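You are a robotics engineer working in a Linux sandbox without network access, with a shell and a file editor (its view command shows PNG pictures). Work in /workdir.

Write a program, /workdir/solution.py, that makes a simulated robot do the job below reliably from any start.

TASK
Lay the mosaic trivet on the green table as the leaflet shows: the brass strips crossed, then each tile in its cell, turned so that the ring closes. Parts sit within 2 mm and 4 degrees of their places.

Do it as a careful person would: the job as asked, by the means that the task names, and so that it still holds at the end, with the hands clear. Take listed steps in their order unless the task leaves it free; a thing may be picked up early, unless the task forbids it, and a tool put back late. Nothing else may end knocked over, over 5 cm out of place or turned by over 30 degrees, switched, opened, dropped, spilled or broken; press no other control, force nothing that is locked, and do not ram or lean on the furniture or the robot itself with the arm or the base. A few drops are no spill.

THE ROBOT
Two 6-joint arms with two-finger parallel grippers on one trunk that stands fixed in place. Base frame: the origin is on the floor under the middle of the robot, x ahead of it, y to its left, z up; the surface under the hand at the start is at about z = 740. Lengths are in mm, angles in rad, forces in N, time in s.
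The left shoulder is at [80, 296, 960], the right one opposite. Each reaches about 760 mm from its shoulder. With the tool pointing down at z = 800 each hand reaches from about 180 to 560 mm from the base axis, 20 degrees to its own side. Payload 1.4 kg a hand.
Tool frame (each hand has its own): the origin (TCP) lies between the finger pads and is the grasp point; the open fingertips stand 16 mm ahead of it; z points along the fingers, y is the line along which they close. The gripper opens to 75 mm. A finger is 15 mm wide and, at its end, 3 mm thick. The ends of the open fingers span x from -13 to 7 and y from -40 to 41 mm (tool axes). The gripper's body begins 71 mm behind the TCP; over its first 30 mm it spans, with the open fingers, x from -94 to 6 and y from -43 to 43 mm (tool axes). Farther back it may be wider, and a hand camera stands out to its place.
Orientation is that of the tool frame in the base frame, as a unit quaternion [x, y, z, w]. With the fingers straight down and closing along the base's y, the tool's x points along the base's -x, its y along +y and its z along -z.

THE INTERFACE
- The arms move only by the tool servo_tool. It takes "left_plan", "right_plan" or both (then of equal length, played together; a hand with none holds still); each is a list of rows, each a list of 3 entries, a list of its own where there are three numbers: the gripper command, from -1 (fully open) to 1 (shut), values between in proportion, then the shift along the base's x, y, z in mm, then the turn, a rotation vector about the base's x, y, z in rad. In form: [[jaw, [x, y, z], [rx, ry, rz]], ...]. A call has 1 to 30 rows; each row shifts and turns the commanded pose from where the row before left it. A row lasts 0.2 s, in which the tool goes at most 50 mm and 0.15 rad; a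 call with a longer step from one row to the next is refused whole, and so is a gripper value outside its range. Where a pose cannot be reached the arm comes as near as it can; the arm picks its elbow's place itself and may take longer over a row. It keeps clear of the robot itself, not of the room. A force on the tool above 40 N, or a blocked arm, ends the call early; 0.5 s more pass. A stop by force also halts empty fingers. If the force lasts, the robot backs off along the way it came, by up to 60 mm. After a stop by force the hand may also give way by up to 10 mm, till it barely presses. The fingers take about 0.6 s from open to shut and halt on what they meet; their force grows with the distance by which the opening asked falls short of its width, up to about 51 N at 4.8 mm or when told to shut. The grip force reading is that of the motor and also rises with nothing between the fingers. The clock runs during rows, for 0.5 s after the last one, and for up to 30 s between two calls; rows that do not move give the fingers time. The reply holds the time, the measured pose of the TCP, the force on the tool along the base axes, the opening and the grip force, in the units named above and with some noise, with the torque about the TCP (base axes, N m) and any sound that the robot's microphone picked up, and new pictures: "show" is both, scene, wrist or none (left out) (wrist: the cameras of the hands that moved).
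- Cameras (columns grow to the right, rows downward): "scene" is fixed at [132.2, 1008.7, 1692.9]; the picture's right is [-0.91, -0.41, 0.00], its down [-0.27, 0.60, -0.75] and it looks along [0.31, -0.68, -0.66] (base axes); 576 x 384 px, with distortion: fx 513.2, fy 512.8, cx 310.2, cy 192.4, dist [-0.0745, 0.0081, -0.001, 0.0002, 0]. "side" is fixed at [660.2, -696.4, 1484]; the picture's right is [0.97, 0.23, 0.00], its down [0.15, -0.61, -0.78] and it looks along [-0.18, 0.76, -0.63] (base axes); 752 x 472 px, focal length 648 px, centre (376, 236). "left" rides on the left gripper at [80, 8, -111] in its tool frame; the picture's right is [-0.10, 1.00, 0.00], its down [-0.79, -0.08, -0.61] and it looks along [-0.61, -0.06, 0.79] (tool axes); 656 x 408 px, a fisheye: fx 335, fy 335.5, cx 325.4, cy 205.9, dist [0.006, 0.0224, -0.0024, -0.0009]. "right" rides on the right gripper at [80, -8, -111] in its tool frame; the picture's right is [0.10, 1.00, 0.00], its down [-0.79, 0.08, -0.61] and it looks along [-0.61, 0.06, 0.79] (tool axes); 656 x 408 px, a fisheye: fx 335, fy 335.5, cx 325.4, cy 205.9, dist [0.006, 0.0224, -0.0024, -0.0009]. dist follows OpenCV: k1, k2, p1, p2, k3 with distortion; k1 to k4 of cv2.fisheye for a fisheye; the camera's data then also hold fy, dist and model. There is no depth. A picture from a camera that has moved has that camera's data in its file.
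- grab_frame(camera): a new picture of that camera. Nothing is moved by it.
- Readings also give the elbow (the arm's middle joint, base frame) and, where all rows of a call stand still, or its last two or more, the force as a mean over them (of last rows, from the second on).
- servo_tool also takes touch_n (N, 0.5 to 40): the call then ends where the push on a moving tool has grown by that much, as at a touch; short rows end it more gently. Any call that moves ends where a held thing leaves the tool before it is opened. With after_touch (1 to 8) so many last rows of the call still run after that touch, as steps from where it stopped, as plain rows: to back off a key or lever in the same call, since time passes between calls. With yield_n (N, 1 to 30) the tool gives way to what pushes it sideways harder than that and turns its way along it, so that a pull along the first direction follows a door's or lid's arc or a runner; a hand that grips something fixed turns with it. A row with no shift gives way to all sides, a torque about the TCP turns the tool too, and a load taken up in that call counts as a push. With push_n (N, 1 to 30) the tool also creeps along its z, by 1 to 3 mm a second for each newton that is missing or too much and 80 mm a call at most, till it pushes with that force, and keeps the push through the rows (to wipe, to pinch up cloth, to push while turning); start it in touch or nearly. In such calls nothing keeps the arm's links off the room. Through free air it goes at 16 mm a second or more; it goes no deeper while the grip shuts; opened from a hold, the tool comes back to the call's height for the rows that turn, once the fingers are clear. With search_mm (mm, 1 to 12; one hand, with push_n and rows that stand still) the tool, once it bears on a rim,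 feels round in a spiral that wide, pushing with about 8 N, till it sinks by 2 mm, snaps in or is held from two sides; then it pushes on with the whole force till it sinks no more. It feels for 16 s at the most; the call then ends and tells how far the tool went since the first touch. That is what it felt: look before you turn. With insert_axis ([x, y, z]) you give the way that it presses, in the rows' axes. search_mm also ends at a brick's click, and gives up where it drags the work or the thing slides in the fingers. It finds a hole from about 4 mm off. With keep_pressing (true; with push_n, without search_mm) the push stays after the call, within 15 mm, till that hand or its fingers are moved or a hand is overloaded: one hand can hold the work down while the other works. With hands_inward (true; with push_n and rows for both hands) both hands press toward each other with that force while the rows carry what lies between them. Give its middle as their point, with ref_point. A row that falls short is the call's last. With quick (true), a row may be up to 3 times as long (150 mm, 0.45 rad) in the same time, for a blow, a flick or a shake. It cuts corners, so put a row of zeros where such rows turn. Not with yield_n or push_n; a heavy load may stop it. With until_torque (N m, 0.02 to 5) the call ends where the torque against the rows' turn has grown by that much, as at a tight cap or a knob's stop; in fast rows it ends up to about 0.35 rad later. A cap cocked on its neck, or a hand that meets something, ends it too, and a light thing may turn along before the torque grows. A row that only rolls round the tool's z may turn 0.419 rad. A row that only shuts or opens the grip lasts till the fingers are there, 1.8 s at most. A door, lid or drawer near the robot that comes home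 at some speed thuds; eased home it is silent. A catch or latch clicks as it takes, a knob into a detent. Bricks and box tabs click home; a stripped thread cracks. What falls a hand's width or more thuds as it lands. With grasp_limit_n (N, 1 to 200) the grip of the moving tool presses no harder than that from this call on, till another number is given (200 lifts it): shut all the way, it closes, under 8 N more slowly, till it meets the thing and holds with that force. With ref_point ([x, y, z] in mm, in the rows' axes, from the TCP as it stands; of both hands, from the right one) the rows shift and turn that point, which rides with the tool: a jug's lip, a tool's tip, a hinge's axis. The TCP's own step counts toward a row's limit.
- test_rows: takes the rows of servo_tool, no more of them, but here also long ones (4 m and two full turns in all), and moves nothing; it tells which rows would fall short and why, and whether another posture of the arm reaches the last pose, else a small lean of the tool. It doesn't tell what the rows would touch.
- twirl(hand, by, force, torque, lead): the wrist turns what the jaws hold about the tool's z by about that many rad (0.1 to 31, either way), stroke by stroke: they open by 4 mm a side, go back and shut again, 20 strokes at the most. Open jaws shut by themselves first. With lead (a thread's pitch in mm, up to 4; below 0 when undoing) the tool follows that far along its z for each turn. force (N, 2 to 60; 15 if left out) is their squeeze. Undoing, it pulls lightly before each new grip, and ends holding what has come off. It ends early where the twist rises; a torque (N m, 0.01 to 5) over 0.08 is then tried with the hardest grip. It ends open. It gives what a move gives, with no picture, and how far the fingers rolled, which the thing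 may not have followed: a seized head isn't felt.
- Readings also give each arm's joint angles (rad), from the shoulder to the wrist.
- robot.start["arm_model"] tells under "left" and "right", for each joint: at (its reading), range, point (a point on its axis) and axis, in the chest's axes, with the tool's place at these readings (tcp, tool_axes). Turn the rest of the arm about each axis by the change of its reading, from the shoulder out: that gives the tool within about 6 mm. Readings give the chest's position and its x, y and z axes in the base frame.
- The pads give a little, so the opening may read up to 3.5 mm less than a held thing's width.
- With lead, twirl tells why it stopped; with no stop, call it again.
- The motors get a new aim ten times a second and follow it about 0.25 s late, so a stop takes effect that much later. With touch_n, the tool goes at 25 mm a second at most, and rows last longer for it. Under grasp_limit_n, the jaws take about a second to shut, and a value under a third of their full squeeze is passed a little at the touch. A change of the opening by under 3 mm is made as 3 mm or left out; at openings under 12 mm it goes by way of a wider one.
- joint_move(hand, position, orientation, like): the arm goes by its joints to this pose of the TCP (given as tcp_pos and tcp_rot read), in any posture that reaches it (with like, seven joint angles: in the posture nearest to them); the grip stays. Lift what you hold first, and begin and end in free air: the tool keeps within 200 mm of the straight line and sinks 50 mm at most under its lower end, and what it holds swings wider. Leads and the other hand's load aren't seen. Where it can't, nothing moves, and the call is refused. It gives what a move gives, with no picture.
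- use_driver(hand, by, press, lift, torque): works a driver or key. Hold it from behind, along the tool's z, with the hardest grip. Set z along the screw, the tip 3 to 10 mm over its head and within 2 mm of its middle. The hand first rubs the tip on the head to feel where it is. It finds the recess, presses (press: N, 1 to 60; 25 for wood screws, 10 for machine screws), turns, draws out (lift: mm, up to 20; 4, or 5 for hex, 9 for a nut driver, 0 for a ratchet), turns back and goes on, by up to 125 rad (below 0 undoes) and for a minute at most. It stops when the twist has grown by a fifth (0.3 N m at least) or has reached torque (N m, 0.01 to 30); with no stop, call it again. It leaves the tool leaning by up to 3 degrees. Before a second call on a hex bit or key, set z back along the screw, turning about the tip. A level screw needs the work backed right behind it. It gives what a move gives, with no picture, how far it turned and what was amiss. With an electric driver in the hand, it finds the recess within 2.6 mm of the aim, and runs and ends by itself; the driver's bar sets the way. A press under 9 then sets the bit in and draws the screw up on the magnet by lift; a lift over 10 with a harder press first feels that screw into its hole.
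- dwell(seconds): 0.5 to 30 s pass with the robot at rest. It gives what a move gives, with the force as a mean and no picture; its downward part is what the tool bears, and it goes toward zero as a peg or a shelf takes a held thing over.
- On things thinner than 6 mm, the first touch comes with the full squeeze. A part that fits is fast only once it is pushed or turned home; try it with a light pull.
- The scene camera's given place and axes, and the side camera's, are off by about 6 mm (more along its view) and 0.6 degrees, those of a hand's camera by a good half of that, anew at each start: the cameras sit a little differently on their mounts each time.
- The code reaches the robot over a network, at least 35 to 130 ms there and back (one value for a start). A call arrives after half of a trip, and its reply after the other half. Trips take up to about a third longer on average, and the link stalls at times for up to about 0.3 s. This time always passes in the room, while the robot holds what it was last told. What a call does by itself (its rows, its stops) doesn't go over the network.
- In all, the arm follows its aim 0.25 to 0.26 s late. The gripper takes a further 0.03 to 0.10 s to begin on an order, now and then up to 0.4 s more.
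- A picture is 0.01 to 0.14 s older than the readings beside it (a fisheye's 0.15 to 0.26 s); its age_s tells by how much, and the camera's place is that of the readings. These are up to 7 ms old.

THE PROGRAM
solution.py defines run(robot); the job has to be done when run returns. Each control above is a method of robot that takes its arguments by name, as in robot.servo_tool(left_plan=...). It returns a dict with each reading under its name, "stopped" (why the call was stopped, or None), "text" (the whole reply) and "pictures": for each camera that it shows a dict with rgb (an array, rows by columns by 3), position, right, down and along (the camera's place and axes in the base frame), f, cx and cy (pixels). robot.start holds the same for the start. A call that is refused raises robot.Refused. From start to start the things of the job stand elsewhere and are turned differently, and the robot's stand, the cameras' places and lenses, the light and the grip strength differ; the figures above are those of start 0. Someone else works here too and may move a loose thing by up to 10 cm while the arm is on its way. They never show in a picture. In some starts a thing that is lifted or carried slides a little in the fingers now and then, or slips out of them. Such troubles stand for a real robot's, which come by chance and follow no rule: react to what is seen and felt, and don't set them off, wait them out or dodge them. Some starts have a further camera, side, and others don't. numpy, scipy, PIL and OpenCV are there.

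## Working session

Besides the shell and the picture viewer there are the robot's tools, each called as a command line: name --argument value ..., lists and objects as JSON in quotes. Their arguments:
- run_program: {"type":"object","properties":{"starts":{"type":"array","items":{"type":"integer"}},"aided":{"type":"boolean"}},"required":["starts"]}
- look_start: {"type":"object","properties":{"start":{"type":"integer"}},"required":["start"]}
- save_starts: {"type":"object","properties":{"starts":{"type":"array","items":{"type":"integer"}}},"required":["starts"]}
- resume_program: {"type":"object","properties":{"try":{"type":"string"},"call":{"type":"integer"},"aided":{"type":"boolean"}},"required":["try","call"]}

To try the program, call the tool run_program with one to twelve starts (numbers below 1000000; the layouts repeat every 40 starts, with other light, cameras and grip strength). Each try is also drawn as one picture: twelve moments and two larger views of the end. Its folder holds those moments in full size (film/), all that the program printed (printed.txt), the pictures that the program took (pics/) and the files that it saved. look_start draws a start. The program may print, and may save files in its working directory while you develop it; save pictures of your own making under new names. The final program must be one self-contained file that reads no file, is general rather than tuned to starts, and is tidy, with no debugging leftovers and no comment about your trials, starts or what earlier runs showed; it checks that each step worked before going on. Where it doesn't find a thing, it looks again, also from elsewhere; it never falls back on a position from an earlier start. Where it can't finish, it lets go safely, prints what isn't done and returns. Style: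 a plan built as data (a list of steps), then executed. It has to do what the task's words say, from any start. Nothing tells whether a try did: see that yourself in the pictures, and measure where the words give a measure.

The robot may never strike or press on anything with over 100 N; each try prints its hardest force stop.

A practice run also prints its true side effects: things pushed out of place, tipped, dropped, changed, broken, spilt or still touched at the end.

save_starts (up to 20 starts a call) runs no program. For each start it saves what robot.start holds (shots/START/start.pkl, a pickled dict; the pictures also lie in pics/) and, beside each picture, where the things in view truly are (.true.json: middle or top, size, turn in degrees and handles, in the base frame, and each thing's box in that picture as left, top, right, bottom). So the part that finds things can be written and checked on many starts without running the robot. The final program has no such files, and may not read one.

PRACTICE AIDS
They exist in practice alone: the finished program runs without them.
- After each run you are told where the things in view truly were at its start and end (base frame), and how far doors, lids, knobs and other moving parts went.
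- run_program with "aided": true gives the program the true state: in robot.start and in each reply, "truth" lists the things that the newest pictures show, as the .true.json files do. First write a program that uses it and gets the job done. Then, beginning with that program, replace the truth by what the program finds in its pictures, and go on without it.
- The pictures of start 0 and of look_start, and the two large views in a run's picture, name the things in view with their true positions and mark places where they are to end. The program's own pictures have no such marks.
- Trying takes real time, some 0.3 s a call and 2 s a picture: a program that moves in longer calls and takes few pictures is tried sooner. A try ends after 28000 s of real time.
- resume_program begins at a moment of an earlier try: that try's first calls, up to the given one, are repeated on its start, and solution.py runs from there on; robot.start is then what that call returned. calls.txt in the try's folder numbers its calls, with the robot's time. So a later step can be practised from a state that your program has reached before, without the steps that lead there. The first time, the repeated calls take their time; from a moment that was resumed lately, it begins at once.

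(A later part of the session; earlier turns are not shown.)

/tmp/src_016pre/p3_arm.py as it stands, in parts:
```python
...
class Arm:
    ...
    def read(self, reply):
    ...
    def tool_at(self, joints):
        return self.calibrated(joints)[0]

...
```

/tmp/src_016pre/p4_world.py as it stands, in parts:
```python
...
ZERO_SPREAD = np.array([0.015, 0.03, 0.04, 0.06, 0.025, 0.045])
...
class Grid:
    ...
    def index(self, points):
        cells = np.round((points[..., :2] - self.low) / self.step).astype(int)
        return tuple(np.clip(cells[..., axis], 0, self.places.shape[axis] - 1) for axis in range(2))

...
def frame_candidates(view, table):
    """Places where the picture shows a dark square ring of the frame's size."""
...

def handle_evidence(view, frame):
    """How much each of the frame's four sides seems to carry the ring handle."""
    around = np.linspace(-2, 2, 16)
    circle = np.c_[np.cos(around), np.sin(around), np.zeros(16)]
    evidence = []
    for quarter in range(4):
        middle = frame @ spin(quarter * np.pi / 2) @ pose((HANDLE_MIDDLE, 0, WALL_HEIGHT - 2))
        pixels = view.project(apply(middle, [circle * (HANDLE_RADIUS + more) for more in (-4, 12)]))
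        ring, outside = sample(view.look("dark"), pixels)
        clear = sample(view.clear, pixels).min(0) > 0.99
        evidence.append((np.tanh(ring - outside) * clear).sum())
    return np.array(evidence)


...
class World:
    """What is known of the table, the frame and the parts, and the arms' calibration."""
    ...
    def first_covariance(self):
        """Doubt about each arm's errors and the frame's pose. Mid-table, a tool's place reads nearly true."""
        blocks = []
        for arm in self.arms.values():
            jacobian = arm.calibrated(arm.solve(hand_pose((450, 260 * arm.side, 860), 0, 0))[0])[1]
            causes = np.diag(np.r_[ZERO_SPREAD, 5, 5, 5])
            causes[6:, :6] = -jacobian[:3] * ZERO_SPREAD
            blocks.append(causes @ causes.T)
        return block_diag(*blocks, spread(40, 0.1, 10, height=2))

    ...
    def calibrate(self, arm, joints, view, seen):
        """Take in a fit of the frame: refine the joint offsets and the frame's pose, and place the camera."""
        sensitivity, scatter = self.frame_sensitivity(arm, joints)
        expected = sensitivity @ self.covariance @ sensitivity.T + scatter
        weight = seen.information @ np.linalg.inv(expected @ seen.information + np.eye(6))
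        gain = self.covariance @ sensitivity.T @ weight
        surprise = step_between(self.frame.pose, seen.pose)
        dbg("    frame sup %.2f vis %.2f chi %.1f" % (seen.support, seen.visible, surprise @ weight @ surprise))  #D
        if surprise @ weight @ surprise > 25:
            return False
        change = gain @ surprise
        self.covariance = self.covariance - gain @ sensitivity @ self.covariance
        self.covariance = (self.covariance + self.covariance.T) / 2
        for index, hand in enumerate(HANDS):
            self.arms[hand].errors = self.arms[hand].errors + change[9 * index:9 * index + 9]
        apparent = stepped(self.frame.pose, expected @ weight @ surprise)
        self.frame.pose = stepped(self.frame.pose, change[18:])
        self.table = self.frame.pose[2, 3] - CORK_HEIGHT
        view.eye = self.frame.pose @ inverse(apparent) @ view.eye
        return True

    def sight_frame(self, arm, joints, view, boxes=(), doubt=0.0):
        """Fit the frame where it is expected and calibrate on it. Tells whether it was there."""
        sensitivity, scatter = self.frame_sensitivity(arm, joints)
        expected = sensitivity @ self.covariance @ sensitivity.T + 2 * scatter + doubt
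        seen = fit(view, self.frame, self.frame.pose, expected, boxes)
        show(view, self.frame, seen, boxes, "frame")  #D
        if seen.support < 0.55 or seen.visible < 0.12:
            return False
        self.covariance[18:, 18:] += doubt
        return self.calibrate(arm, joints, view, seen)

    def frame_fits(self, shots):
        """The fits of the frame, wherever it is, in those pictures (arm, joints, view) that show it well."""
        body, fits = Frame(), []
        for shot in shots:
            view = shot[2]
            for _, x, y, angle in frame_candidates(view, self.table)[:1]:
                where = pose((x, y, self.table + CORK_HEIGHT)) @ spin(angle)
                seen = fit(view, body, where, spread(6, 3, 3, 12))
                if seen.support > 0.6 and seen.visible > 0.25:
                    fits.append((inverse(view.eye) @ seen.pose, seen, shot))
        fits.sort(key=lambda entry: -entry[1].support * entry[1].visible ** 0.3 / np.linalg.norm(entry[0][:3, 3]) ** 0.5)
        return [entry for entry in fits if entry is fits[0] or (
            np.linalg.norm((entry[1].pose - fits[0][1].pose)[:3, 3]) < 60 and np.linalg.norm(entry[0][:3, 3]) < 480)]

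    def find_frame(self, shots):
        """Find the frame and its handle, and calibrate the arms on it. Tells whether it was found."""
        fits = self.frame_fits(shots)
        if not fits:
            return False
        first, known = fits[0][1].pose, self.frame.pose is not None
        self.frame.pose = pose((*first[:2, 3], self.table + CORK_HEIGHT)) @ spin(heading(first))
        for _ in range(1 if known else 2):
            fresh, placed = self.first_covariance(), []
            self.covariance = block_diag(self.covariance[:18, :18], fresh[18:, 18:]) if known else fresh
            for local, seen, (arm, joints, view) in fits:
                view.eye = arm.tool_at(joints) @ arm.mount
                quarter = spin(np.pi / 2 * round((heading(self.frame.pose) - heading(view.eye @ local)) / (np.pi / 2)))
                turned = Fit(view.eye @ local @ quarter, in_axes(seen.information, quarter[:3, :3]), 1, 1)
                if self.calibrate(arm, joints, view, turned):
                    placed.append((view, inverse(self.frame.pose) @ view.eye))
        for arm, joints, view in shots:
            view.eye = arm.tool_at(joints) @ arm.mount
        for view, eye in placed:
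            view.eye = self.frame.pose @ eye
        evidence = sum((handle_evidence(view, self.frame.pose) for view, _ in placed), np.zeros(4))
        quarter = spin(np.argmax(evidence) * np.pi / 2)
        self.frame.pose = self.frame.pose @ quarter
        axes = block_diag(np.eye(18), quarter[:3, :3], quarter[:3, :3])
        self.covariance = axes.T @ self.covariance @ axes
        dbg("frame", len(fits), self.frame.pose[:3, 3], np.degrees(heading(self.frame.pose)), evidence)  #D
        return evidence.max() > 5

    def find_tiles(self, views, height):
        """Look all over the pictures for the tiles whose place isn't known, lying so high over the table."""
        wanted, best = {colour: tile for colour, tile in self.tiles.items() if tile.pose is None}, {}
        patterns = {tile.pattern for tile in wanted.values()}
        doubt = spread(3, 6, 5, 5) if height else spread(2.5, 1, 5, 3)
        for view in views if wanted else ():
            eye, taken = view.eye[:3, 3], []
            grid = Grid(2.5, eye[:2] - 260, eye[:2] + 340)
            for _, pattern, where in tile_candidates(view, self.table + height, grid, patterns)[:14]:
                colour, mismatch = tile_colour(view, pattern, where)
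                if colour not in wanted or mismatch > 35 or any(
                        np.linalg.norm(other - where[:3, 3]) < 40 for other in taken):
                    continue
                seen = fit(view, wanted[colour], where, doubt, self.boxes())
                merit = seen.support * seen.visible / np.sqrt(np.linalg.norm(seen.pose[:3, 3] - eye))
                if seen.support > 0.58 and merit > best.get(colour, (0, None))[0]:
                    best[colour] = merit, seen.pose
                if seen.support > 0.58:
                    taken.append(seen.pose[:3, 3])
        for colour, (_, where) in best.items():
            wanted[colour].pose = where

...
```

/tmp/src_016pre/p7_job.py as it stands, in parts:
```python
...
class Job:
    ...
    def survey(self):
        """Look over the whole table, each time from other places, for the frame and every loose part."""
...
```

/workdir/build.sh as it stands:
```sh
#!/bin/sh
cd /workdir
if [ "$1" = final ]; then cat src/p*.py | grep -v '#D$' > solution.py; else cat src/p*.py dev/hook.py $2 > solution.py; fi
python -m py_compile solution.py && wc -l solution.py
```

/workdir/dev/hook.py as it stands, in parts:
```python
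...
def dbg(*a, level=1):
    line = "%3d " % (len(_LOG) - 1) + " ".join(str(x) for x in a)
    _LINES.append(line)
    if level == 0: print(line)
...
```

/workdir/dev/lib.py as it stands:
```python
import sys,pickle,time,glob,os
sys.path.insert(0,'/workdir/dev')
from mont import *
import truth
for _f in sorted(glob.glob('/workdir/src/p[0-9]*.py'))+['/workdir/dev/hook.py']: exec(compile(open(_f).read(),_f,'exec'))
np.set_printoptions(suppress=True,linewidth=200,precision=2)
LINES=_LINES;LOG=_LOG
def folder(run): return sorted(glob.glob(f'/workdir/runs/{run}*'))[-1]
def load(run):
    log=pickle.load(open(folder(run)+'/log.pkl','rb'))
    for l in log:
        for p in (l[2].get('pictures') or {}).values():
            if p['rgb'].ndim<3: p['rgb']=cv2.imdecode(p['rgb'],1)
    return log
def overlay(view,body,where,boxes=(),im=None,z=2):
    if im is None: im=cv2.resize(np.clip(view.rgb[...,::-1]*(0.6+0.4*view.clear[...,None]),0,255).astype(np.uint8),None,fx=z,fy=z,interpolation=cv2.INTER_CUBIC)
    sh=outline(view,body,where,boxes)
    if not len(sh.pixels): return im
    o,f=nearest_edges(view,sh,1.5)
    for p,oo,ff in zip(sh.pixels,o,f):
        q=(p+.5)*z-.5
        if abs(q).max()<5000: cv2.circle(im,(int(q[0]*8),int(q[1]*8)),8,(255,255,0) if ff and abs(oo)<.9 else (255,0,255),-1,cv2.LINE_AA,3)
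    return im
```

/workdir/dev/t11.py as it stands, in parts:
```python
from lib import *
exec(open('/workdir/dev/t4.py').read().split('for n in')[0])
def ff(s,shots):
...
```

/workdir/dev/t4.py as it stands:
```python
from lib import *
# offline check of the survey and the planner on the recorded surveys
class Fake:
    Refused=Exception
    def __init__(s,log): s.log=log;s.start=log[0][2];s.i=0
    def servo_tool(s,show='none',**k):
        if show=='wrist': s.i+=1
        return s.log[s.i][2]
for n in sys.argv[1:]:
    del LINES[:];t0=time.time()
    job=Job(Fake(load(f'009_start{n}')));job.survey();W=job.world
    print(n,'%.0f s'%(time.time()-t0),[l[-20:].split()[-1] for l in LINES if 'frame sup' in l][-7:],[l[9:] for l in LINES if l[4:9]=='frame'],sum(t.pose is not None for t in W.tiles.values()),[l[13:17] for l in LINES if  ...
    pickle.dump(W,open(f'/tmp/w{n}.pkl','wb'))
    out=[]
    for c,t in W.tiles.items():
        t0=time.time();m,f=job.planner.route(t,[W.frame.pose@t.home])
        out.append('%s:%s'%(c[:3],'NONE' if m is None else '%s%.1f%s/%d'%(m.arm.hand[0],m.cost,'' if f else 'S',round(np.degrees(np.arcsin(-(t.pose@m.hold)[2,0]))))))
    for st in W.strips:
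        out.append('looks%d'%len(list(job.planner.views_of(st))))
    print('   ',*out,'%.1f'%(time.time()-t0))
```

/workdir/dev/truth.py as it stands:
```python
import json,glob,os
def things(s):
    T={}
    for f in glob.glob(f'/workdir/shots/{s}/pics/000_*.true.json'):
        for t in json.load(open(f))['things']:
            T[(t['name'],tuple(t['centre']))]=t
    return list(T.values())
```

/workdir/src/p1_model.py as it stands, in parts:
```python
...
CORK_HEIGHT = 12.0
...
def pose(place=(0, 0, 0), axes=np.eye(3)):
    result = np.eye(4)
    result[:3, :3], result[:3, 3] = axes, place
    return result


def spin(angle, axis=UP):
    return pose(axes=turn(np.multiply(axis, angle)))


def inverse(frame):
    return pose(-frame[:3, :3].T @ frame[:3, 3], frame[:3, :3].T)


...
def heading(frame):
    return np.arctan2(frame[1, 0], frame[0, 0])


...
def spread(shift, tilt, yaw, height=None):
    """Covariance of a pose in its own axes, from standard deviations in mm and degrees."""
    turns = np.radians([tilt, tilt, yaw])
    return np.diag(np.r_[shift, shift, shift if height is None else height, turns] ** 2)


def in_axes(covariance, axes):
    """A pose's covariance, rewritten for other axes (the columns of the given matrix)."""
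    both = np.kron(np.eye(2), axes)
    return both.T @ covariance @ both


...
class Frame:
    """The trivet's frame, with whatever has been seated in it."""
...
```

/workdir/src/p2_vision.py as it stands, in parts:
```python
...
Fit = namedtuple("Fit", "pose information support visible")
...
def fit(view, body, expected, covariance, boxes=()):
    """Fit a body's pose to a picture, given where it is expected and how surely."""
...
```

View /workdir/view/a.png

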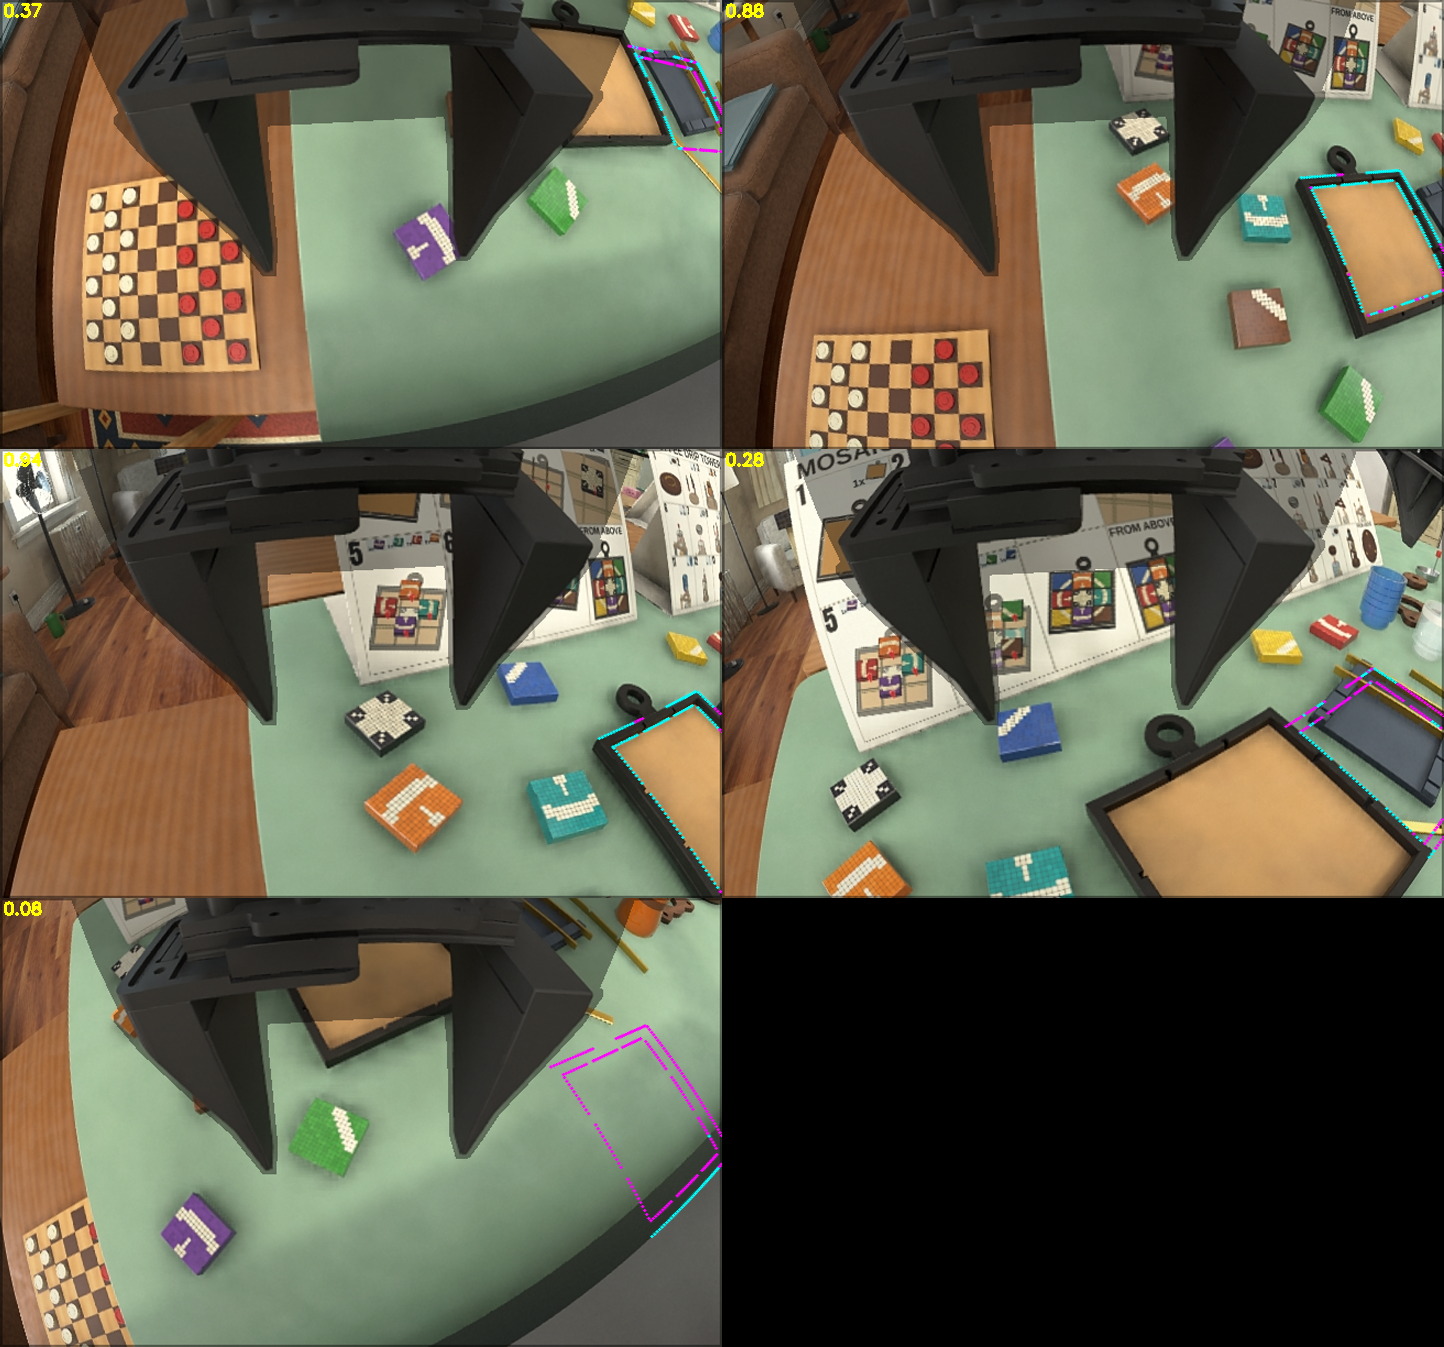

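```bash
cd /workdir && python - <<'E'
p='/workdir/src/p4_world.py'
s=open(p).read()
a=s.index("    def frame_fits(self, shots):")
b=s.index("    def find_tiles(")
s=s[:a]+'''    def frame_fits(self, shots):
        """Each arm's best fit of the frame, wherever that is, in its pictures (arm, joints, view)."""
        body, fits = Frame(), []
        for shot in shots:
            view = shot[2]
            for _, x, y, angle in frame_candidates(view, self.table)[:2]:
                where = pose((x, y, self.table + CORK_HEIGHT)) @ spin(angle)
                seen = fit(view, body, where, spread(7, 4, 3, 14))
                distance = np.linalg.norm((view.eye - seen.pose)[:3, 3])
                if seen.support > 0.65 and seen.visible > 0.25:
                    fits.append((seen.support ** 3 * seen.visible ** 0.3 / distance ** 0.5, seen, shot))
                    break
        best = {}
        for _, seen, shot in sorted(fits, key=lambda entry: -entry[0]):
            best.setdefault(shot[0], (inverse(shot[2].eye) @ seen.pose, seen, shot))
        return list(best.values())

    def find_frame(self, shots):
        """Find the frame and its handle, and calibrate the arms on it. Tells whether it was found."""
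        fits = self.frame_fits(shots)
        if not fits:
            return False
        first, known = fits[0][1].pose, self.frame.pose is not None
        first = first @ quarter_toward(first, self.frame.pose if known else first)
        self.frame.pose = pose((*first[:2, 3], self.table + CORK_HEIGHT)) @ spin(heading(first))
        for _ in range(1 if known else 2):
            fresh = self.first_covariance()
            self.covariance = block_diag(self.covariance[:18, :18], fresh[18:, 18:]) if known else fresh
            for local, seen, (arm, joints, view) in fits:
                view.eye = arm.tool_at(joints) @ arm.mount
                quarter = quarter_toward(view.eye @ local, self.frame.pose)
                self.calibrate(arm, joints, view, Fit(
                    view.eye @ local @ quarter, in_axes(seen.information, quarter[:3, :3]), 1, 1))
        placed = {}
        for arm, joints, view in sorted(shots, key=lambda shot: np.linalg.norm((shot[2].eye - first)[:3, 3])):
            view.eye = arm.tool_at(joints) @ arm.mount
            if self.sight_frame(arm, joints, view, least=(0.7, 0.25)):
                placed[view] = inverse(self.frame.pose) @ view.eye
        for arm, joints, view in shots:
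            view.eye = self.frame.pose @ placed[view] if view in placed else arm.tool_at(joints) @ arm.mount
        evidence = sum((handle_evidence(view, self.frame.pose) for view in placed), np.zeros(4))
        quarter = spin(np.argmax(evidence) * np.pi / 2)
        self.frame.pose = self.frame.pose @ quarter
        axes = block_diag(np.eye(18), quarter[:3, :3], quarter[:3, :3])
        self.covariance = axes.T @ self.covariance @ axes
        dbg("frame", len(placed), self.frame.pose[:3, 3], np.degrees(heading(self.frame.pose)), evidence)  #D
        return evidence.max() > 5

'''+s[b:]
s=s.replace("def sight_frame(self, arm, joints, view, boxes=(), doubt=0.0):","def sight_frame(self, arm, joints, view, boxes=(), doubt=0.0, least=(0.55, 0.12)):")
s=s.replace("if seen.support < 0.55 or seen.visible < 0.12:","if seen.support < least[0] or seen.visible < least[1]:")
s=s.replace("np.r_[ZERO_SPREAD, 5, 5, 5]","np.r_[ZERO_SPREAD, 7, 7, 6]")
s=s.replace('''def handle_evidence(view, frame):''','''def quarter_toward(square, other):
    """The whole quarter turns that bring a square's heading nearest to another's."""
    return spin(np.pi / 2 * round((heading(other) - heading(square)) / (np.pi / 2)))


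def handle_evidence(view, frame):''')
open(p,'w').write(s)
E
cd dev && cat > t10.py <<'E'
from lib import *
exec(open('/workdir/dev/t4.py').read().split('for n in')[0])
World.find_parts=lambda *a:0
for n in sys.argv[1:]:
    del LINES[:]
    job=Job(Fake(load(f'009_start{n}')));t0=time.time()
    try: job.survey()
    except Trouble as e: print(e)
    chis=['%s/%s/%s'%tuple(l.split()[3::2]) for l in LINES if 'frame sup' in l]
    print(n,'%.0fs'%(time.time()-t0),[l[10:] for l in LINES if l[4:9]=='frame'][0][:60],' '.join(c.replace('1.00/1.00/','') for c in chis))
E
(python t10.py 0 5 7 12 16 > /tmp/a.txt & python t10.py 19 20 23 25 26 > /tmp/b.txt; wait); cat /tmp/a.txt /tmp/b.txt
```

```text
0 7s 9 [531.   109.42 751.55] -0.2729051462441798 [ 54.45   1.47  0.0 1.7 0.0 0.0 1.00/0.59/0.0 0.99/0.84/1.2 0.90/0.74/1.0 0.88/1.00/0.8 0.97/0.67/0.2 0.97/0.85/1.0 0.85/0.33/5.1 0.80/0.58/5.1 0.90/0.86/3.0
5 6s 9 [480.68   7.23 751.8 ] 0.2087928093631873 [ 87.52  18.65   0.4 0.6 0.0 0.0 0.95/0.64/1.7 0.98/0.62/0.0 0.98/0.81/0.4 0.98/0.84/0.3 0.96/0.46/3.1 0.87/0.40/3.5 0.84/0.88/5.4 0.95/0.79/5.6 0.98/0.74/5.2
7 6s 9 [531.17 -90.36 751.73] 0.13613046787714658 [ 39.11  -0.23  0.2 0.9 0.0 0.0 0.96/0.66/0.0 0.90/0.99/0.0 0.97/0.83/2.5 0.87/0.83/0.6 0.82/0.65/1.5 0.91/0.79/3.1 0.98/0.38/1.0 0.96/0.58/2.0 0.79/0.75/3.1
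12 6s 9 [480.21 108.88 751.73] -0.02630834956094423 [59.54 -4.71 - 0.1 3.2 0.0 0.0 0.98/0.34/1.0 0.98/0.91/0.1 0.94/0.45/2.0 0.94/0.65/0.3 0.96/0.81/0.1 0.96/1.00/3.3 0.98/0.45/4.4 0.91/0.38/4.1 0.94/0.86/4.2
16 7s 10 [480.55 -41.4  751.56] -0.23226652763796335 [ 84.91 -18.4 1.1 3.0 0.0 0.0 0.95/0.57/1.0 0.97/0.78/0.0 1.00/0.77/0.3 0.99/0.77/1.2 0.92/0.49/1.7 0.91/0.40/1.8 0.91/1.00/3.1 0.87/0.31/4.1 0.96/0.76/2.7 0.98/0.75/4.0
19 7s 9 [529.81 -91.41 751.75] -0.36761475579709957 [ 49.31  -6.18 0.8 4.3 0.0 0.0 0.96/0.67/0.4 0.99/0.88/0.1 0.87/1.00/6.2 0.91/0.78/1.6 0.91/0.69/2.3 0.92/0.81/3.6 0.96/0.48/0.7 0.96/0.84/2.4 0.90/0.77/4.9
20 6s 10 [481.78   8.65 751.79] 0.12038626204733548 [ 84.37 -11.03 0.8 4.7 0.0 0.0 0.98/0.70/11.1 0.98/0.66/0.0 0.97/0.75/4.2 0.99/0.82/0.6 0.94/0.46/0.8 0.91/0.42/1.5 0.96/0.86/5.1 0.86/0.80/3.3 0.98/0.52/5.8 0.95/0.69/3.8
23 6s 10 [481.77   9.69 751.41] -0.20272190033327403 [ 80.67  28.1 0.4 6.6 0.0 0.0 0.84/0.71/0.7 0.99/0.64/0.0 0.96/0.81/0.2 0.98/0.80/1.5 0.82/0.40/5.8 0.95/0.47/1.1 0.82/0.84/24.6 0.95/0.92/3.4 0.78/0.57/0.7 0.94/0.68/4.7
25 7s 9 [480.29   7.33 751.83] -0.16781248019840028 [68.38 -7.84 - 4.7 0.5 0.0 0.0 0.70/0.62/0.5 0.96/0.61/0.7 0.91/0.86/0.1 0.99/0.84/0.1 0.93/0.44/2.3 0.90/0.35/1.4 0.94/0.65/3.2 0.80/0.84/3.2 0.97/0.77/3.8
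26 7s 10 [480.06   9.6  751.79] -0.2086092228273445 [84.37 -0.76 - 1.9 2.0 0.1 0.0 0.99/0.53/3.7 0.98/0.62/0.7 0.99/0.88/0.4 0.98/0.81/0.2 0.95/0.41/1.8 0.88/0.39/5.7 0.97/0.77/2.4 0.85/0.76/8.3 0.96/0.62/5.1 0.97/0.77/6.5
```

```bash
cd /workdir && ./build.sh
```

```text
1698 solution.py
```

run_program --starts '[0,1,2,3]'

```text
start 0: the program ran to its end; ended at 1561 s after 594 calls; force stops 1, the hardest at 46 N; side effects: none; picture: runs/016_start0/film.png
truly, at the start (base frame, mm): brass strip middle [508.0, -23.0, 753.0], turned 1.0 degrees; brass strip middle [509.0, -59.0, 753.0], turned 1.0 degrees; brass strip middle [510.0, -95.0, 753.0], turned 1.0 degrees; brass strip middle [510.0, -131.0, 753.0], turned 1.0 degrees; blue mosaic tile middle [422.0, -195.0, 746.0], turned -80.0 degrees; orange mosaic tile middle [400.0, 41.0, 746.0], turned -178.0 degrees; green mosaic tile middle [649.0, 255.0, 746.0], turned 33.0 degrees; red mosaic tile middle [663.0, -105.0, 746.0], turned -116.0 degrees; black mosaic tile middle [453.0, 336.0, 746.0], turned -44.0 degrees; teal mosaic tile middle [364.0, 220.0, 746.0], turned 168.0 degrees; yellow mosaic tile middle [677.0, -22.0, 746.0], turned 170.0 degrees; purple mosaic tile middle [654.0, 413.0, 746.0], turned 131.0 degrees; brown mosaic tile middle [545.0, 398.0, 746.0], turned 56.0 degrees; amber carafe middle [470.0, -280.0, 774.0], turned -90.0 degrees; walnut ring middle [510.0, -404.0, 745.0], turned -86.0 degrees; trivet frame middle [555.0, 110.0, 751.0], turned -90.0 degrees
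truly, at the end (base frame, mm): brass strip middle [557.0, 110.0, 757.0], turned -90.0 degrees; brass strip middle [503.0, 110.0, 757.0], turned 90.0 degrees; brass strip middle [530.0, 82.0, 757.0], turned 180.0 degrees; brass strip middle [530.0, 137.0, 757.0], turned 0.0 degrees; blue mosaic tile middle [584.0, 164.0, 758.0], turned -90.0 degrees; orange mosaic tile middle [585.0, 109.0, 758.0], turned -90.0 degrees; green mosaic tile middle [361.0, 30.0, 746.0], turned -60.0 degrees; red mosaic tile middle [529.0, 165.0, 758.0], turned -90.0 degrees; black mosaic tile middle [529.0, 109.0, 758.0], turned -90.0 degrees; teal mosaic tile middle [529.0, 55.0, 758.0], turned -90.0 degrees; yellow mosaic tile middle [476.0, 164.0, 758.0], turned -90.0 degrees; purple mosaic tile middle [476.0, 110.0, 758.0], turned -90.0 degrees; brown mosaic tile middle [476.0, 56.0, 758.0], turned -90.0 degrees; amber carafe middle [470.0, -280.0, 774.0], turned -90.0 degrees; walnut ring middle [510.0, -404.0, 745.0], turned -86.0 degrees; grounds glass middle [565.0, -280.0, 774.0], turned -90.0 degrees
lower strip far from the handle: the hand doesn't get to its place
upper strip on the left: the brass strip doesn't go in
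upper strip on the left: the hand doesn't get to its place
429 STOPPED stopped in row 26 (left hand): the arm was blocked; the commanded pose is now the measured one
green tile: stopped in row 26 (left hand): the arm was blocked; the commanded pose is now the measured one
green tile: the hand doesn't get to its place
green tile: the green tile isn't where it was
green tile: the hand doesn't get to its place
blue tile: the hand doesn't get to its place
549 STOPPED stopped in row 6 (left hand): the force on the tool passed its limit at 46 N (the readings are from after the stop); the commanded pose is now the mea
blue tile: stopped in row 6 (left hand): the force on the tool passed its limit at 46 N (the readings are from after the stop); the commanded pose is now the measured one
Not done: green tile
calls 595 pictures 218 cpu 288

start 1: the program ran to its end; ended at 1038 s after 414 calls; force stops 0; side effects: none; picture: runs/016_start1/film.png
truly, at the start (base frame, mm): brass strip middle [391.0, -109.0, 745.0], turned -179.0 degrees; brass strip middle [475.0, -172.0, 753.0], turned 0.0 degrees; brass strip middle [475.0, -208.0, 753.0], turned 0.0 degrees; brass strip middle [475.0, -244.0, 753.0], turned 0.0 degrees; blue mosaic tile middle [511.0, -304.0, 746.0], turned -169.0 degrees; orange mosaic tile middle [463.0, 150.0, 746.0], turned -29.0 degrees; green mosaic tile middle [556.0, 311.0, 746.0], turned 53.0 degrees; red mosaic tile middle [662.0, -302.0, 746.0], turned 169.0 degrees; black mosaic tile middle [408.0, 262.0, 746.0], turned 150.0 degrees; teal mosaic tile middle [662.0, 148.0, 746.0], turned 111.0 degrees; yellow mosaic tile middle [616.0, -199.0, 746.0], turned 53.0 degrees; purple mosaic tile middle [430.0, 344.0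, 746.0], turned 159.0 degrees; brown mosaic tile middle [662.0, 274.0, 746.0], turned 87.0 degrees; amber carafe middle [420.0, -380.0, 774.0], turned -90.0 degrees; walnut ring middle [460.0, -504.0, 745.0], turned -86.0 degrees; grounds glass middle [515.0, -380.0, 774.0], turned -90.0 degrees
truly, at the end (base frame, mm): brass strip middle [507.0, 10.0, 757.0], turned 90.0 degrees; brass strip middle [453.0, 10.0, 757.0], turned 90.0 degrees; brass strip middle [480.0, -18.0, 757.0], turned 0.0 degrees; brass strip middle [480.0, 37.0, 757.0], turned 0.0 degrees; blue mosaic tile middle [534.0, 65.0, 758.0], turned -90.0 degrees; orange mosaic tile middle [534.0, 9.0, 758.0], turned -90.0 degrees; green mosaic tile middle [535.0, -44.0, 758.0], turned -90.0 degrees; red mosaic tile middle [479.0, 65.0, 758.0], turned -90.0 degrees; black mosaic tile middle [480.0, 10.0, 758.0], turned 180.0 degrees; teal mosaic tile middle [479.0, -44.0, 758.0], turned -90.0 degrees; yellow mosaic tile middle [426.0, 65.0, 758.0], turned -90.0 degrees; purple mosaic tile middle [426.0, 10.0, 758.0], turned -90.0 degrees; brown mosaic tile middle [426.0, -45.0, 758.0], turned -90.0 degrees; amber carafe middle [420.0, -380.0, 774.0], turned -90.0 degrees; walnut ring middle [460.0, -504.0, 745.0], turned -86.0 degrees; grounds glass middle [515.0, -380.0, 774.0], turned -90.0 degrees
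upper strip on the right: no strip stands the right way up
brown tile: the brown tile isn't where it was
brown tile: the brown tile isn't where it was
The trivet is laid.
calls 415 pictures 140 cpu 177

start 2: the program ran to its end; ended at 921 s after 377 calls; force stops 0; side effects: none; picture: runs/016_start2/film.png
truly, at the start (base frame, mm): brass strip middle [478.0, -213.0, 753.0], turned -10.0 degrees; brass strip middle [278.0, -68.0, 745.0], turned -108.0 degrees; brass strip middle [466.0, -284.0, 753.0], turned -10.0 degrees; brass strip middle [460.0, -319.0, 753.0], turned -10.0 degrees; blue mosaic tile middle [674.0, -225.0, 746.0], turned -2.0 degrees; orange mosaic tile middle [408.0, 203.0, 746.0], turned -71.0 degrees; green mosaic tile middle [572.0, 133.0, 746.0], turned -152.0 degrees; red mosaic tile middle [652.0, -329.0, 746.0], turned 177.0 degrees; black mosaic tile middle [664.0, 30.0, 746.0], turned -106.0 degrees; teal mosaic tile middle [689.0, 284.0, 746.0], turned 7.0 degrees; yellow mosaic tile middle [656.0, -107.0, 746.0], turned -159.0 degrees; purple mosaic tile middle [587.0, 253.0, 746.0], turned 76.0 degrees; brown mosaic tile middle [491.0, 188.0, 746.0], turned -169.0 degrees; trivet frame middle [504.0, -40.0, 751.0], turned -90.0 degrees; strip holder middle [469.0, -266.0, 747.0], turned -100.0 degrees; amber carafe middle [420.0, -430.0, 774.0], turned -90.0 degrees
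truly, at the end (base frame, mm): brass strip middle [507.0, -40.0, 757.0], turned 90.0 degrees; brass strip middle [453.0, -41.0, 757.0], turned -90.0 degrees; brass strip middle [480.0, -13.0, 757.0], turned 0.0 degrees; brass strip middle [480.0, -68.0, 757.0], turned 0.0 degrees; blue mosaic tile middle [534.0, 15.0, 758.0], turned -90.0 degrees; orange mosaic tile middle [535.0, -41.0, 758.0], turned -90.0 degrees; green mosaic tile middle [534.0, -95.0, 758.0], turned -90.0 degrees; red mosaic tile middle [480.0, 15.0, 758.0], turned -90.0 degrees; black mosaic tile middle [480.0, -40.0, 758.0], turned -90.0 degrees; teal mosaic tile middle [480.0, -94.0, 758.0], turned -90.0 degrees; yellow mosaic tile middle [426.0, 14.0, 758.0], turned -90.0 degrees; purple mosaic tile middle [426.0, -40.0, 758.0], turned -90.0 degrees; brown mosaic tile middle [426.0, -95.0, 758.0], turned -90.0 degrees; amber carafe middle [420.0, -430.0, 774.0], turned -90.0 degrees; strip holder middle [469.0, -265.0, 747.0], turned -100.0 degrees; grounds glass middle [515.0, -430.0, 774.0], turned -90.0 degrees
289 STOPPED stopped in row 6 (left hand): the held thing left the tool; the commanded pose is now the measured one
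green tile: stopped in row 6 (left hand): the held thing left the tool; the commanded pose is now the measured one
The trivet is laid.
calls 378 pictures 111 cpu 117

start 3: the program ran to its end; ended at 960 s after 395 calls; force stops 0; side effects: none; picture: runs/016_start3/film.png
truly, at the start (base frame, mm): brass strip middle [346.0, -83.0, 753.0], turned -4.0 degrees; brass strip middle [343.0, -119.0, 753.0], turned -4.0 degrees; brass strip middle [341.0, -155.0, 753.0], turned -4.0 degrees; brass strip middle [338.0, -191.0, 753.0], turned -4.0 degrees; blue mosaic tile middle [637.0, -136.0, 746.0], turned 98.0 degrees; orange mosaic tile middle [344.0, 367.0, 746.0], turned 52.0 degrees; green mosaic tile middle [429.0, 321.0, 746.0], turned -151.0 degrees; red mosaic tile middle [500.0, -174.0, 746.0], turned 129.0 degrees; black mosaic tile middle [660.0, 194.0, 746.0], turned -4.0 degrees; teal mosaic tile middle [583.0, 246.0, 746.0], turned -95.0 degrees; yellow mosaic tile middle [664.0, -9.0, 746.0], turned 94.0 degrees; purple mosaic tile middle [577.0, 324.0, 746.0], turned 158.0 degrees; brown mosaic tile middle [345.0, 278.0, 746.0], turned -60.0 degrees; amber carafe middle [420.0, -330.0, 774.0], turned -90.0 degrees; walnut ring middle [460.0, -454.0, 745.0], turned -86.0 degrees; grounds glass middle [515.0, -330.0, 774.0], turned -90.0 degrees
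truly, at the end (base frame, mm): brass strip middle [507.0, 60.0, 757.0], turned -90.0 degrees; brass strip middle [453.0, 60.0, 757.0], turned -90.0 degrees; brass strip middle [480.0, 87.0, 757.0], turned 0.0 degrees; brass strip middle [480.0, 33.0, 757.0], turned 0.0 degrees; blue mosaic tile middle [534.0, 115.0, 758.0], turned -90.0 degrees; orange mosaic tile middle [535.0, 59.0, 758.0], turned -90.0 degrees; green mosaic tile middle [534.0, 5.0, 758.0], turned -90.0 degrees; red mosaic tile middle [480.0, 114.0, 758.0], turned -90.0 degrees; black mosaic tile middle [480.0, 60.0, 758.0], turned 0.0 degrees; teal mosaic tile middle [479.0, 5.0, 758.0], turned -90.0 degrees; yellow mosaic tile middle [425.0, 115.0, 758.0], turned -90.0 degrees; purple mosaic tile middle [426.0, 60.0, 758.0], turned -90.0 degrees; brown mosaic tile middle [425.0, 5.0, 758.0], turned -90.0 degrees; amber carafe middle [420.0, -330.0, 774.0], turned -90.0 degrees; walnut ring middle [460.0, -454.0, 745.0], turned -86.0 degrees; grounds glass middle [515.0, -330.0, 774.0], turned -90.0 degrees
yellow tile: the yellow tile isn't where it was
The trivet is laid.
calls 396 pictures 116 cpu 125
```

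```bash
cd /workdir; cat tr.sh; grep -n "STEP\|TROUBLE\|move " runs/016_start0/trace.txt | cut -d: -f2- | cut -c1-130
```

```text
#!/bin/sh
# tr.sh run from to [grep -v pattern]
d=$(ls -d /workdir/runs/$1* | tail -1)
awk -v a=${2:-0} -v b=${3:-9999} '$1+0>=a && $1+0<=b && $1 ~ /^[0-9]+$/' $d/trace.txt | grep -Ev "${4:-zzzz}" | sed 's/  */ /g; s/\. / /g; s/\.\]/]/g; s/\[ /[/g' | cut -c1-200
  0 STEP lower strip near the handle
 15   move brass strip left cost 0.9 True lean 28 from [509. -23.] to [558. 109.]
 37 STEP lower strip far from the handle
 42   move brass strip left cost 1.5 True lean 30 from [506. -57.] to [504. 109.]
 55 TROUBLE the hand doesn't get to its place
 73   move brass strip right cost 2.6 True lean 42 from [508. -61.] to [504. 109.]
 95 STEP upper strip on the left
 97   move brass strip right cost 4.9 True lean 49 from [ 510. -100.] to [530. 137.]
136 TROUBLE the brass strip doesn't go in
158   move brass strip left cost 4.4 True lean 49 from [ 510. -134.] to [530. 136.]
171 TROUBLE the hand doesn't get to its place
189   move brass strip left cost 7.7 True lean 49 from [ 510. -133.] to [530. 137.]
214 STEP upper strip on the right
216   move brass strip left cost 0.2 True lean 20 from [279. 260.] to [531.  83.]
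240 STEP black tile
240   move black tile left cost 3.5 True lean 20 from [455. 336.] to [531. 110.]
260 STEP purple tile
260   move purple tile left cost 5.0 False lean 35 from [659. 414.] to [305.   0.]
274   move purple tile right cost 4.2 True lean 35 from [306.  -5.] to [476. 111.]
295 STEP teal tile
295   move teal tile left cost 4.9 True lean 20 from [361. 221.] to [530.  56.]
314 STEP red tile
314   move red tile right cost 6.8 False lean 49 from [ 664. -107.] to [340. -60.]
331   move red tile left cost 3.6 True lean 10 from [344. -53.] to [530. 164.]
353 STEP orange tile
353   move orange tile left cost 3.7 True lean 28 from [400.  41.] to [584. 111.]
372 STEP brown tile
372   move brown tile left cost 5.6 True lean 34 from [547. 399.] to [476.  57.]
391 STEP yellow tile
391   move yellow tile right cost 13.7 True lean 50 from [678. -23.] to [475. 165.]
418 STEP green tile
418   move green tile left cost 9.5 True lean 42 from [653. 256.] to [583.  58.]
429 TROUBLE stopped in row 26 (left hand): the arm was blocked; the commanded pose is now the measured one
450   move green tile left cost 5.2 True lean 29 from [361.  30.] to [584.  56.]
463 TROUBLE the hand doesn't get to its place
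477   move green tile right cost 7.4 True lean 42 from [360.  31.] to [584.  55.]
484 TROUBLE the green tile isn't where it was
498   move green tile left cost 7.5 True lean 50 from [361.  30.] to [583.  55.]
511 TROUBLE the hand doesn't get to its place
511 STEP blue tile
525   move blue tile left cost 7.7 True lean 50 from [ 421. -198.] to [584. 165.]
546 TROUBLE the hand doesn't get to its place
549 TROUBLE stopped in row 6 (left hand): the force on the tool passed its limit at 46 N (the readings are from after the stop); t
568   move blue tile left cost 4.8 True lean 21 from [363. 174.] to [584. 164.]
```

View /workdir/runs/016_start1/film.png

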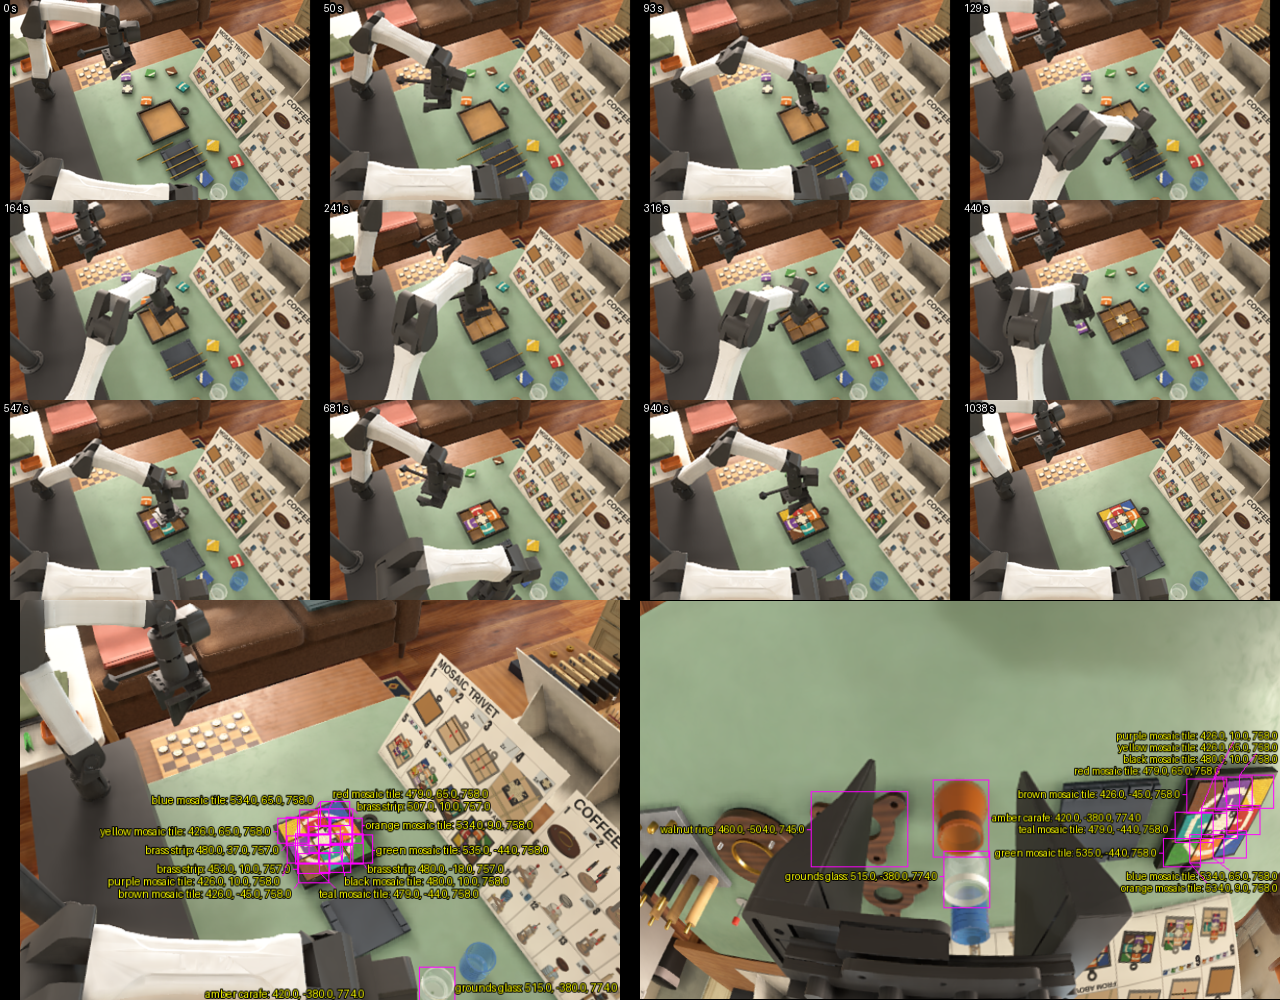

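```bash
cd /workdir && ./tr.sh 016_start0 42 55 'frame sup'; echo; ./tr.sh 016_start0 97 136 'glide|frame sup'; echo; ./tr.sh 016_start0 158 171 'frame sup'
```

```text
 42 side sup 0.88 vis 1.00 notch 2.56 [506.1 -56.9 755.4] [2.2 0.6]
 42 move brass strip left cost 1.5 True lean 30 from [506 -57] to [504 109]
 46 part sup 0.86 vis 1.00 [9.5 -4.5 -6.7] [-0 0 2.3]
 48 glide [2 -11 8 -5 0 7] [0 -1.4 3.5] [-0 1 -3 1 -1 -0]
 49 part sup 0.86 vis 1.00 [1.2 2.2 -0.1] [-0 0.1 -0.3]
 49 align [-1 -3.7 4.7 0.5]
 50 glide [2 -7 -1 -5 -5 1] [0.8 -3.4 4.3] [-1 7 -8 4 -1 -4]
 50 align [0.8 -3.6 4.3 -0.2]
 51 glide [2 -10 6 -10 -1 -2] [1.1 -2.5 4.3] [-2 9 -7 6 1 -4]
 51 align [1.2 -2.7 4.4 -0.2]
 52 glide [1 -9 3 -7 -1 1] [1.3 -1.9 4.1] [-2 12 -9 9 1 -4]
 52 align [1.4 -2 4.1 0 ]
 53 glide [1 -14 12 -8 -1 -3] [0.1 -1 4.5] [-2 14 -10 10 1 -4]
 53 align [0.2 -1.1 4.5 -0.2]
 54 glide [-1 -11 6 0 5 -0] [0.9 0.7 4.3] [-3 16 -12 12 2 -4]
 54 align [1 0.7 4.4 0.1]
 55 glide [2 -12 8 -2 0 -5] [-0.3 -0.6 4.3] [-2 18 -13 11 1 -4]
 55 TROUBLE the hand doesn't get to its place

 97 side sup 0.90 vis 1.00 notch -1.76 [510.2 -99.5 753.8] [0.3 1.4]
 97 move brass strip right cost 4.9 True lean 49 from [510 -100] to [530 137]
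100 part sup 0.79 vis 1.00 [1 -3 -1.2] [0 0.1 0.5]
103 part sup 0.66 vis 1.00 [-0.7 0.9 -0.2] [0 0.4 0.1]
103 align [1 1.8 3.1 0 ]
104 align [-1.8 -0.8 -1 0 ]
105 width 2.2
108 held sup 0.36 vis 0.28 [-2.4 0.3 0.3] [0 0.1 -0.1]
108 held sup 0.49 vis 0.32 [-4.6 1.5 2.5] [0 -2 1.6]
110 align [-5.9 4.7 0.6 0.8]
111 align [-1.6 -1.2 -4.3 -0 ]
112 went lead [4.7 2.2 4.7] [4.1 2.1 10.8] [0.1 -4.1 -0.1] [-1 -0] 2.2
113 went lead [5.5 3.1 5.5] [5.2 2 8.7] [0.4 -2.2 -0.7] [-1 -0] 2.2
116 held sup 0.43 vis 0.28 [-5.5 0.2 0 ] [-0 0 -0.7]
116 held sup 0.52 vis 0.30 [-17.7 0.5 -1.1] [-0 -0.2 -1 ]
118 align [-0.4 -1.5 -5.3 0.2]
119 align [-0.9 -1.4 -3.3 -0 ]
120 went lead [4.4 0.3 6.1] [3.9 -0.3 11.8] [0.3 -3.9 -0.3] [-1 -0] 2.2
121 went lead [3.3 1.5 6.3] [3.1 0.8 8.7] [0.3 -1.7 -0.4] [-1 -0] 2.2
124 held sup 0.33 vis 0.33 [-0.5 0.1 0.9] [0 0.4 0.8]
124 held sup 0.45 vis 0.35 [4.7 -3.9 -0.1] [0 4.1 -1.5]
126 align [-1.4 0.9 -3.3 -0 ]
127 went lead [5 2.2 9.5] [4.3 1.5 15.7] [0.6 -4.3 -0.4] [-1 -0] 2.2
130 held sup 0.38 vis 0.28 [2.8 -0.1 -0.6] [-0 -0.3 -0.3]
130 held sup 0.40 vis 0.38 [-14.3 1.1 -1.2] [-0 0.9 1 ]
132 align [-1.5 0.4 -1.5 -0.2]
133 went lead [4.8 0.6 6.3] [4.3 0.3 12.3] [0.2 -4.1 -0.2] [-1 -0] 2.2
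134 went lead [4.8 5.9 10 ] [4.5 4.6 13.4] [1.5 -2.3 -0.8] [-1 -0] 2.2
136 TROUBLE the brass strip doesn't go in

158 side sup 0.92 vis 1.00 notch -1.53 [509.9 -133.9 753.3] [0.1 2 ]
158 move brass strip left cost 4.4 True lean 49 from [510 -134] to [530 136]
162 part sup 0.89 vis 1.00 [20.4 7.5 10.2] [-0 -0.5 0.4]
164 glide [0 -7 -14 5 12 2] [3.4 -1.7 9.4] [-1 10 -7 6 0 -2]
165 part sup 0.68 vis 1.00 [1.7 -3.6 -1.8] [-0 -0.1 -0.4]
165 align [1.5 -5.6 9.1 0.1]
166 glide [-2 -13 13 -44 10 1] [6.9 -4.3 8.8] [-1 14 1 3 -6 -2]
166 align [7.2 -4.7 9.2 0.5]
167 glide [2 -4 -11 -13 14 3] [4.1 -4.3 8.6] [-1 19 -4 19 -10 -3]
167 align [4.3 -4.5 8.9 0.4]
168 glide [-0 -9 -1 -15 10 -3] [4.1 -2.6 8 ] [-1 20 -1 22 -14 -3]
168 align [4.2 -2.8 8.3 0.2]
169 glide [1 -2 -15 -16 10 1] [5 -5 8.5] [-1 22 -1 25 -16 -3]
169 align [5.2 -5.3 8.9 0.3]
170 glide [-0 4 -29 -2 8 -1] [5.3 -4.5 8.7] [-1 22 2 28 -17 -3]
170 align [5.4 -4.8 9 0.2]
171 glide [-1 -16 15 -25 13 -3] [4.1 -1.2 7.6] [-1 21 6 28 -19 -3]
171 TROUBLE the hand doesn't get to its place
```

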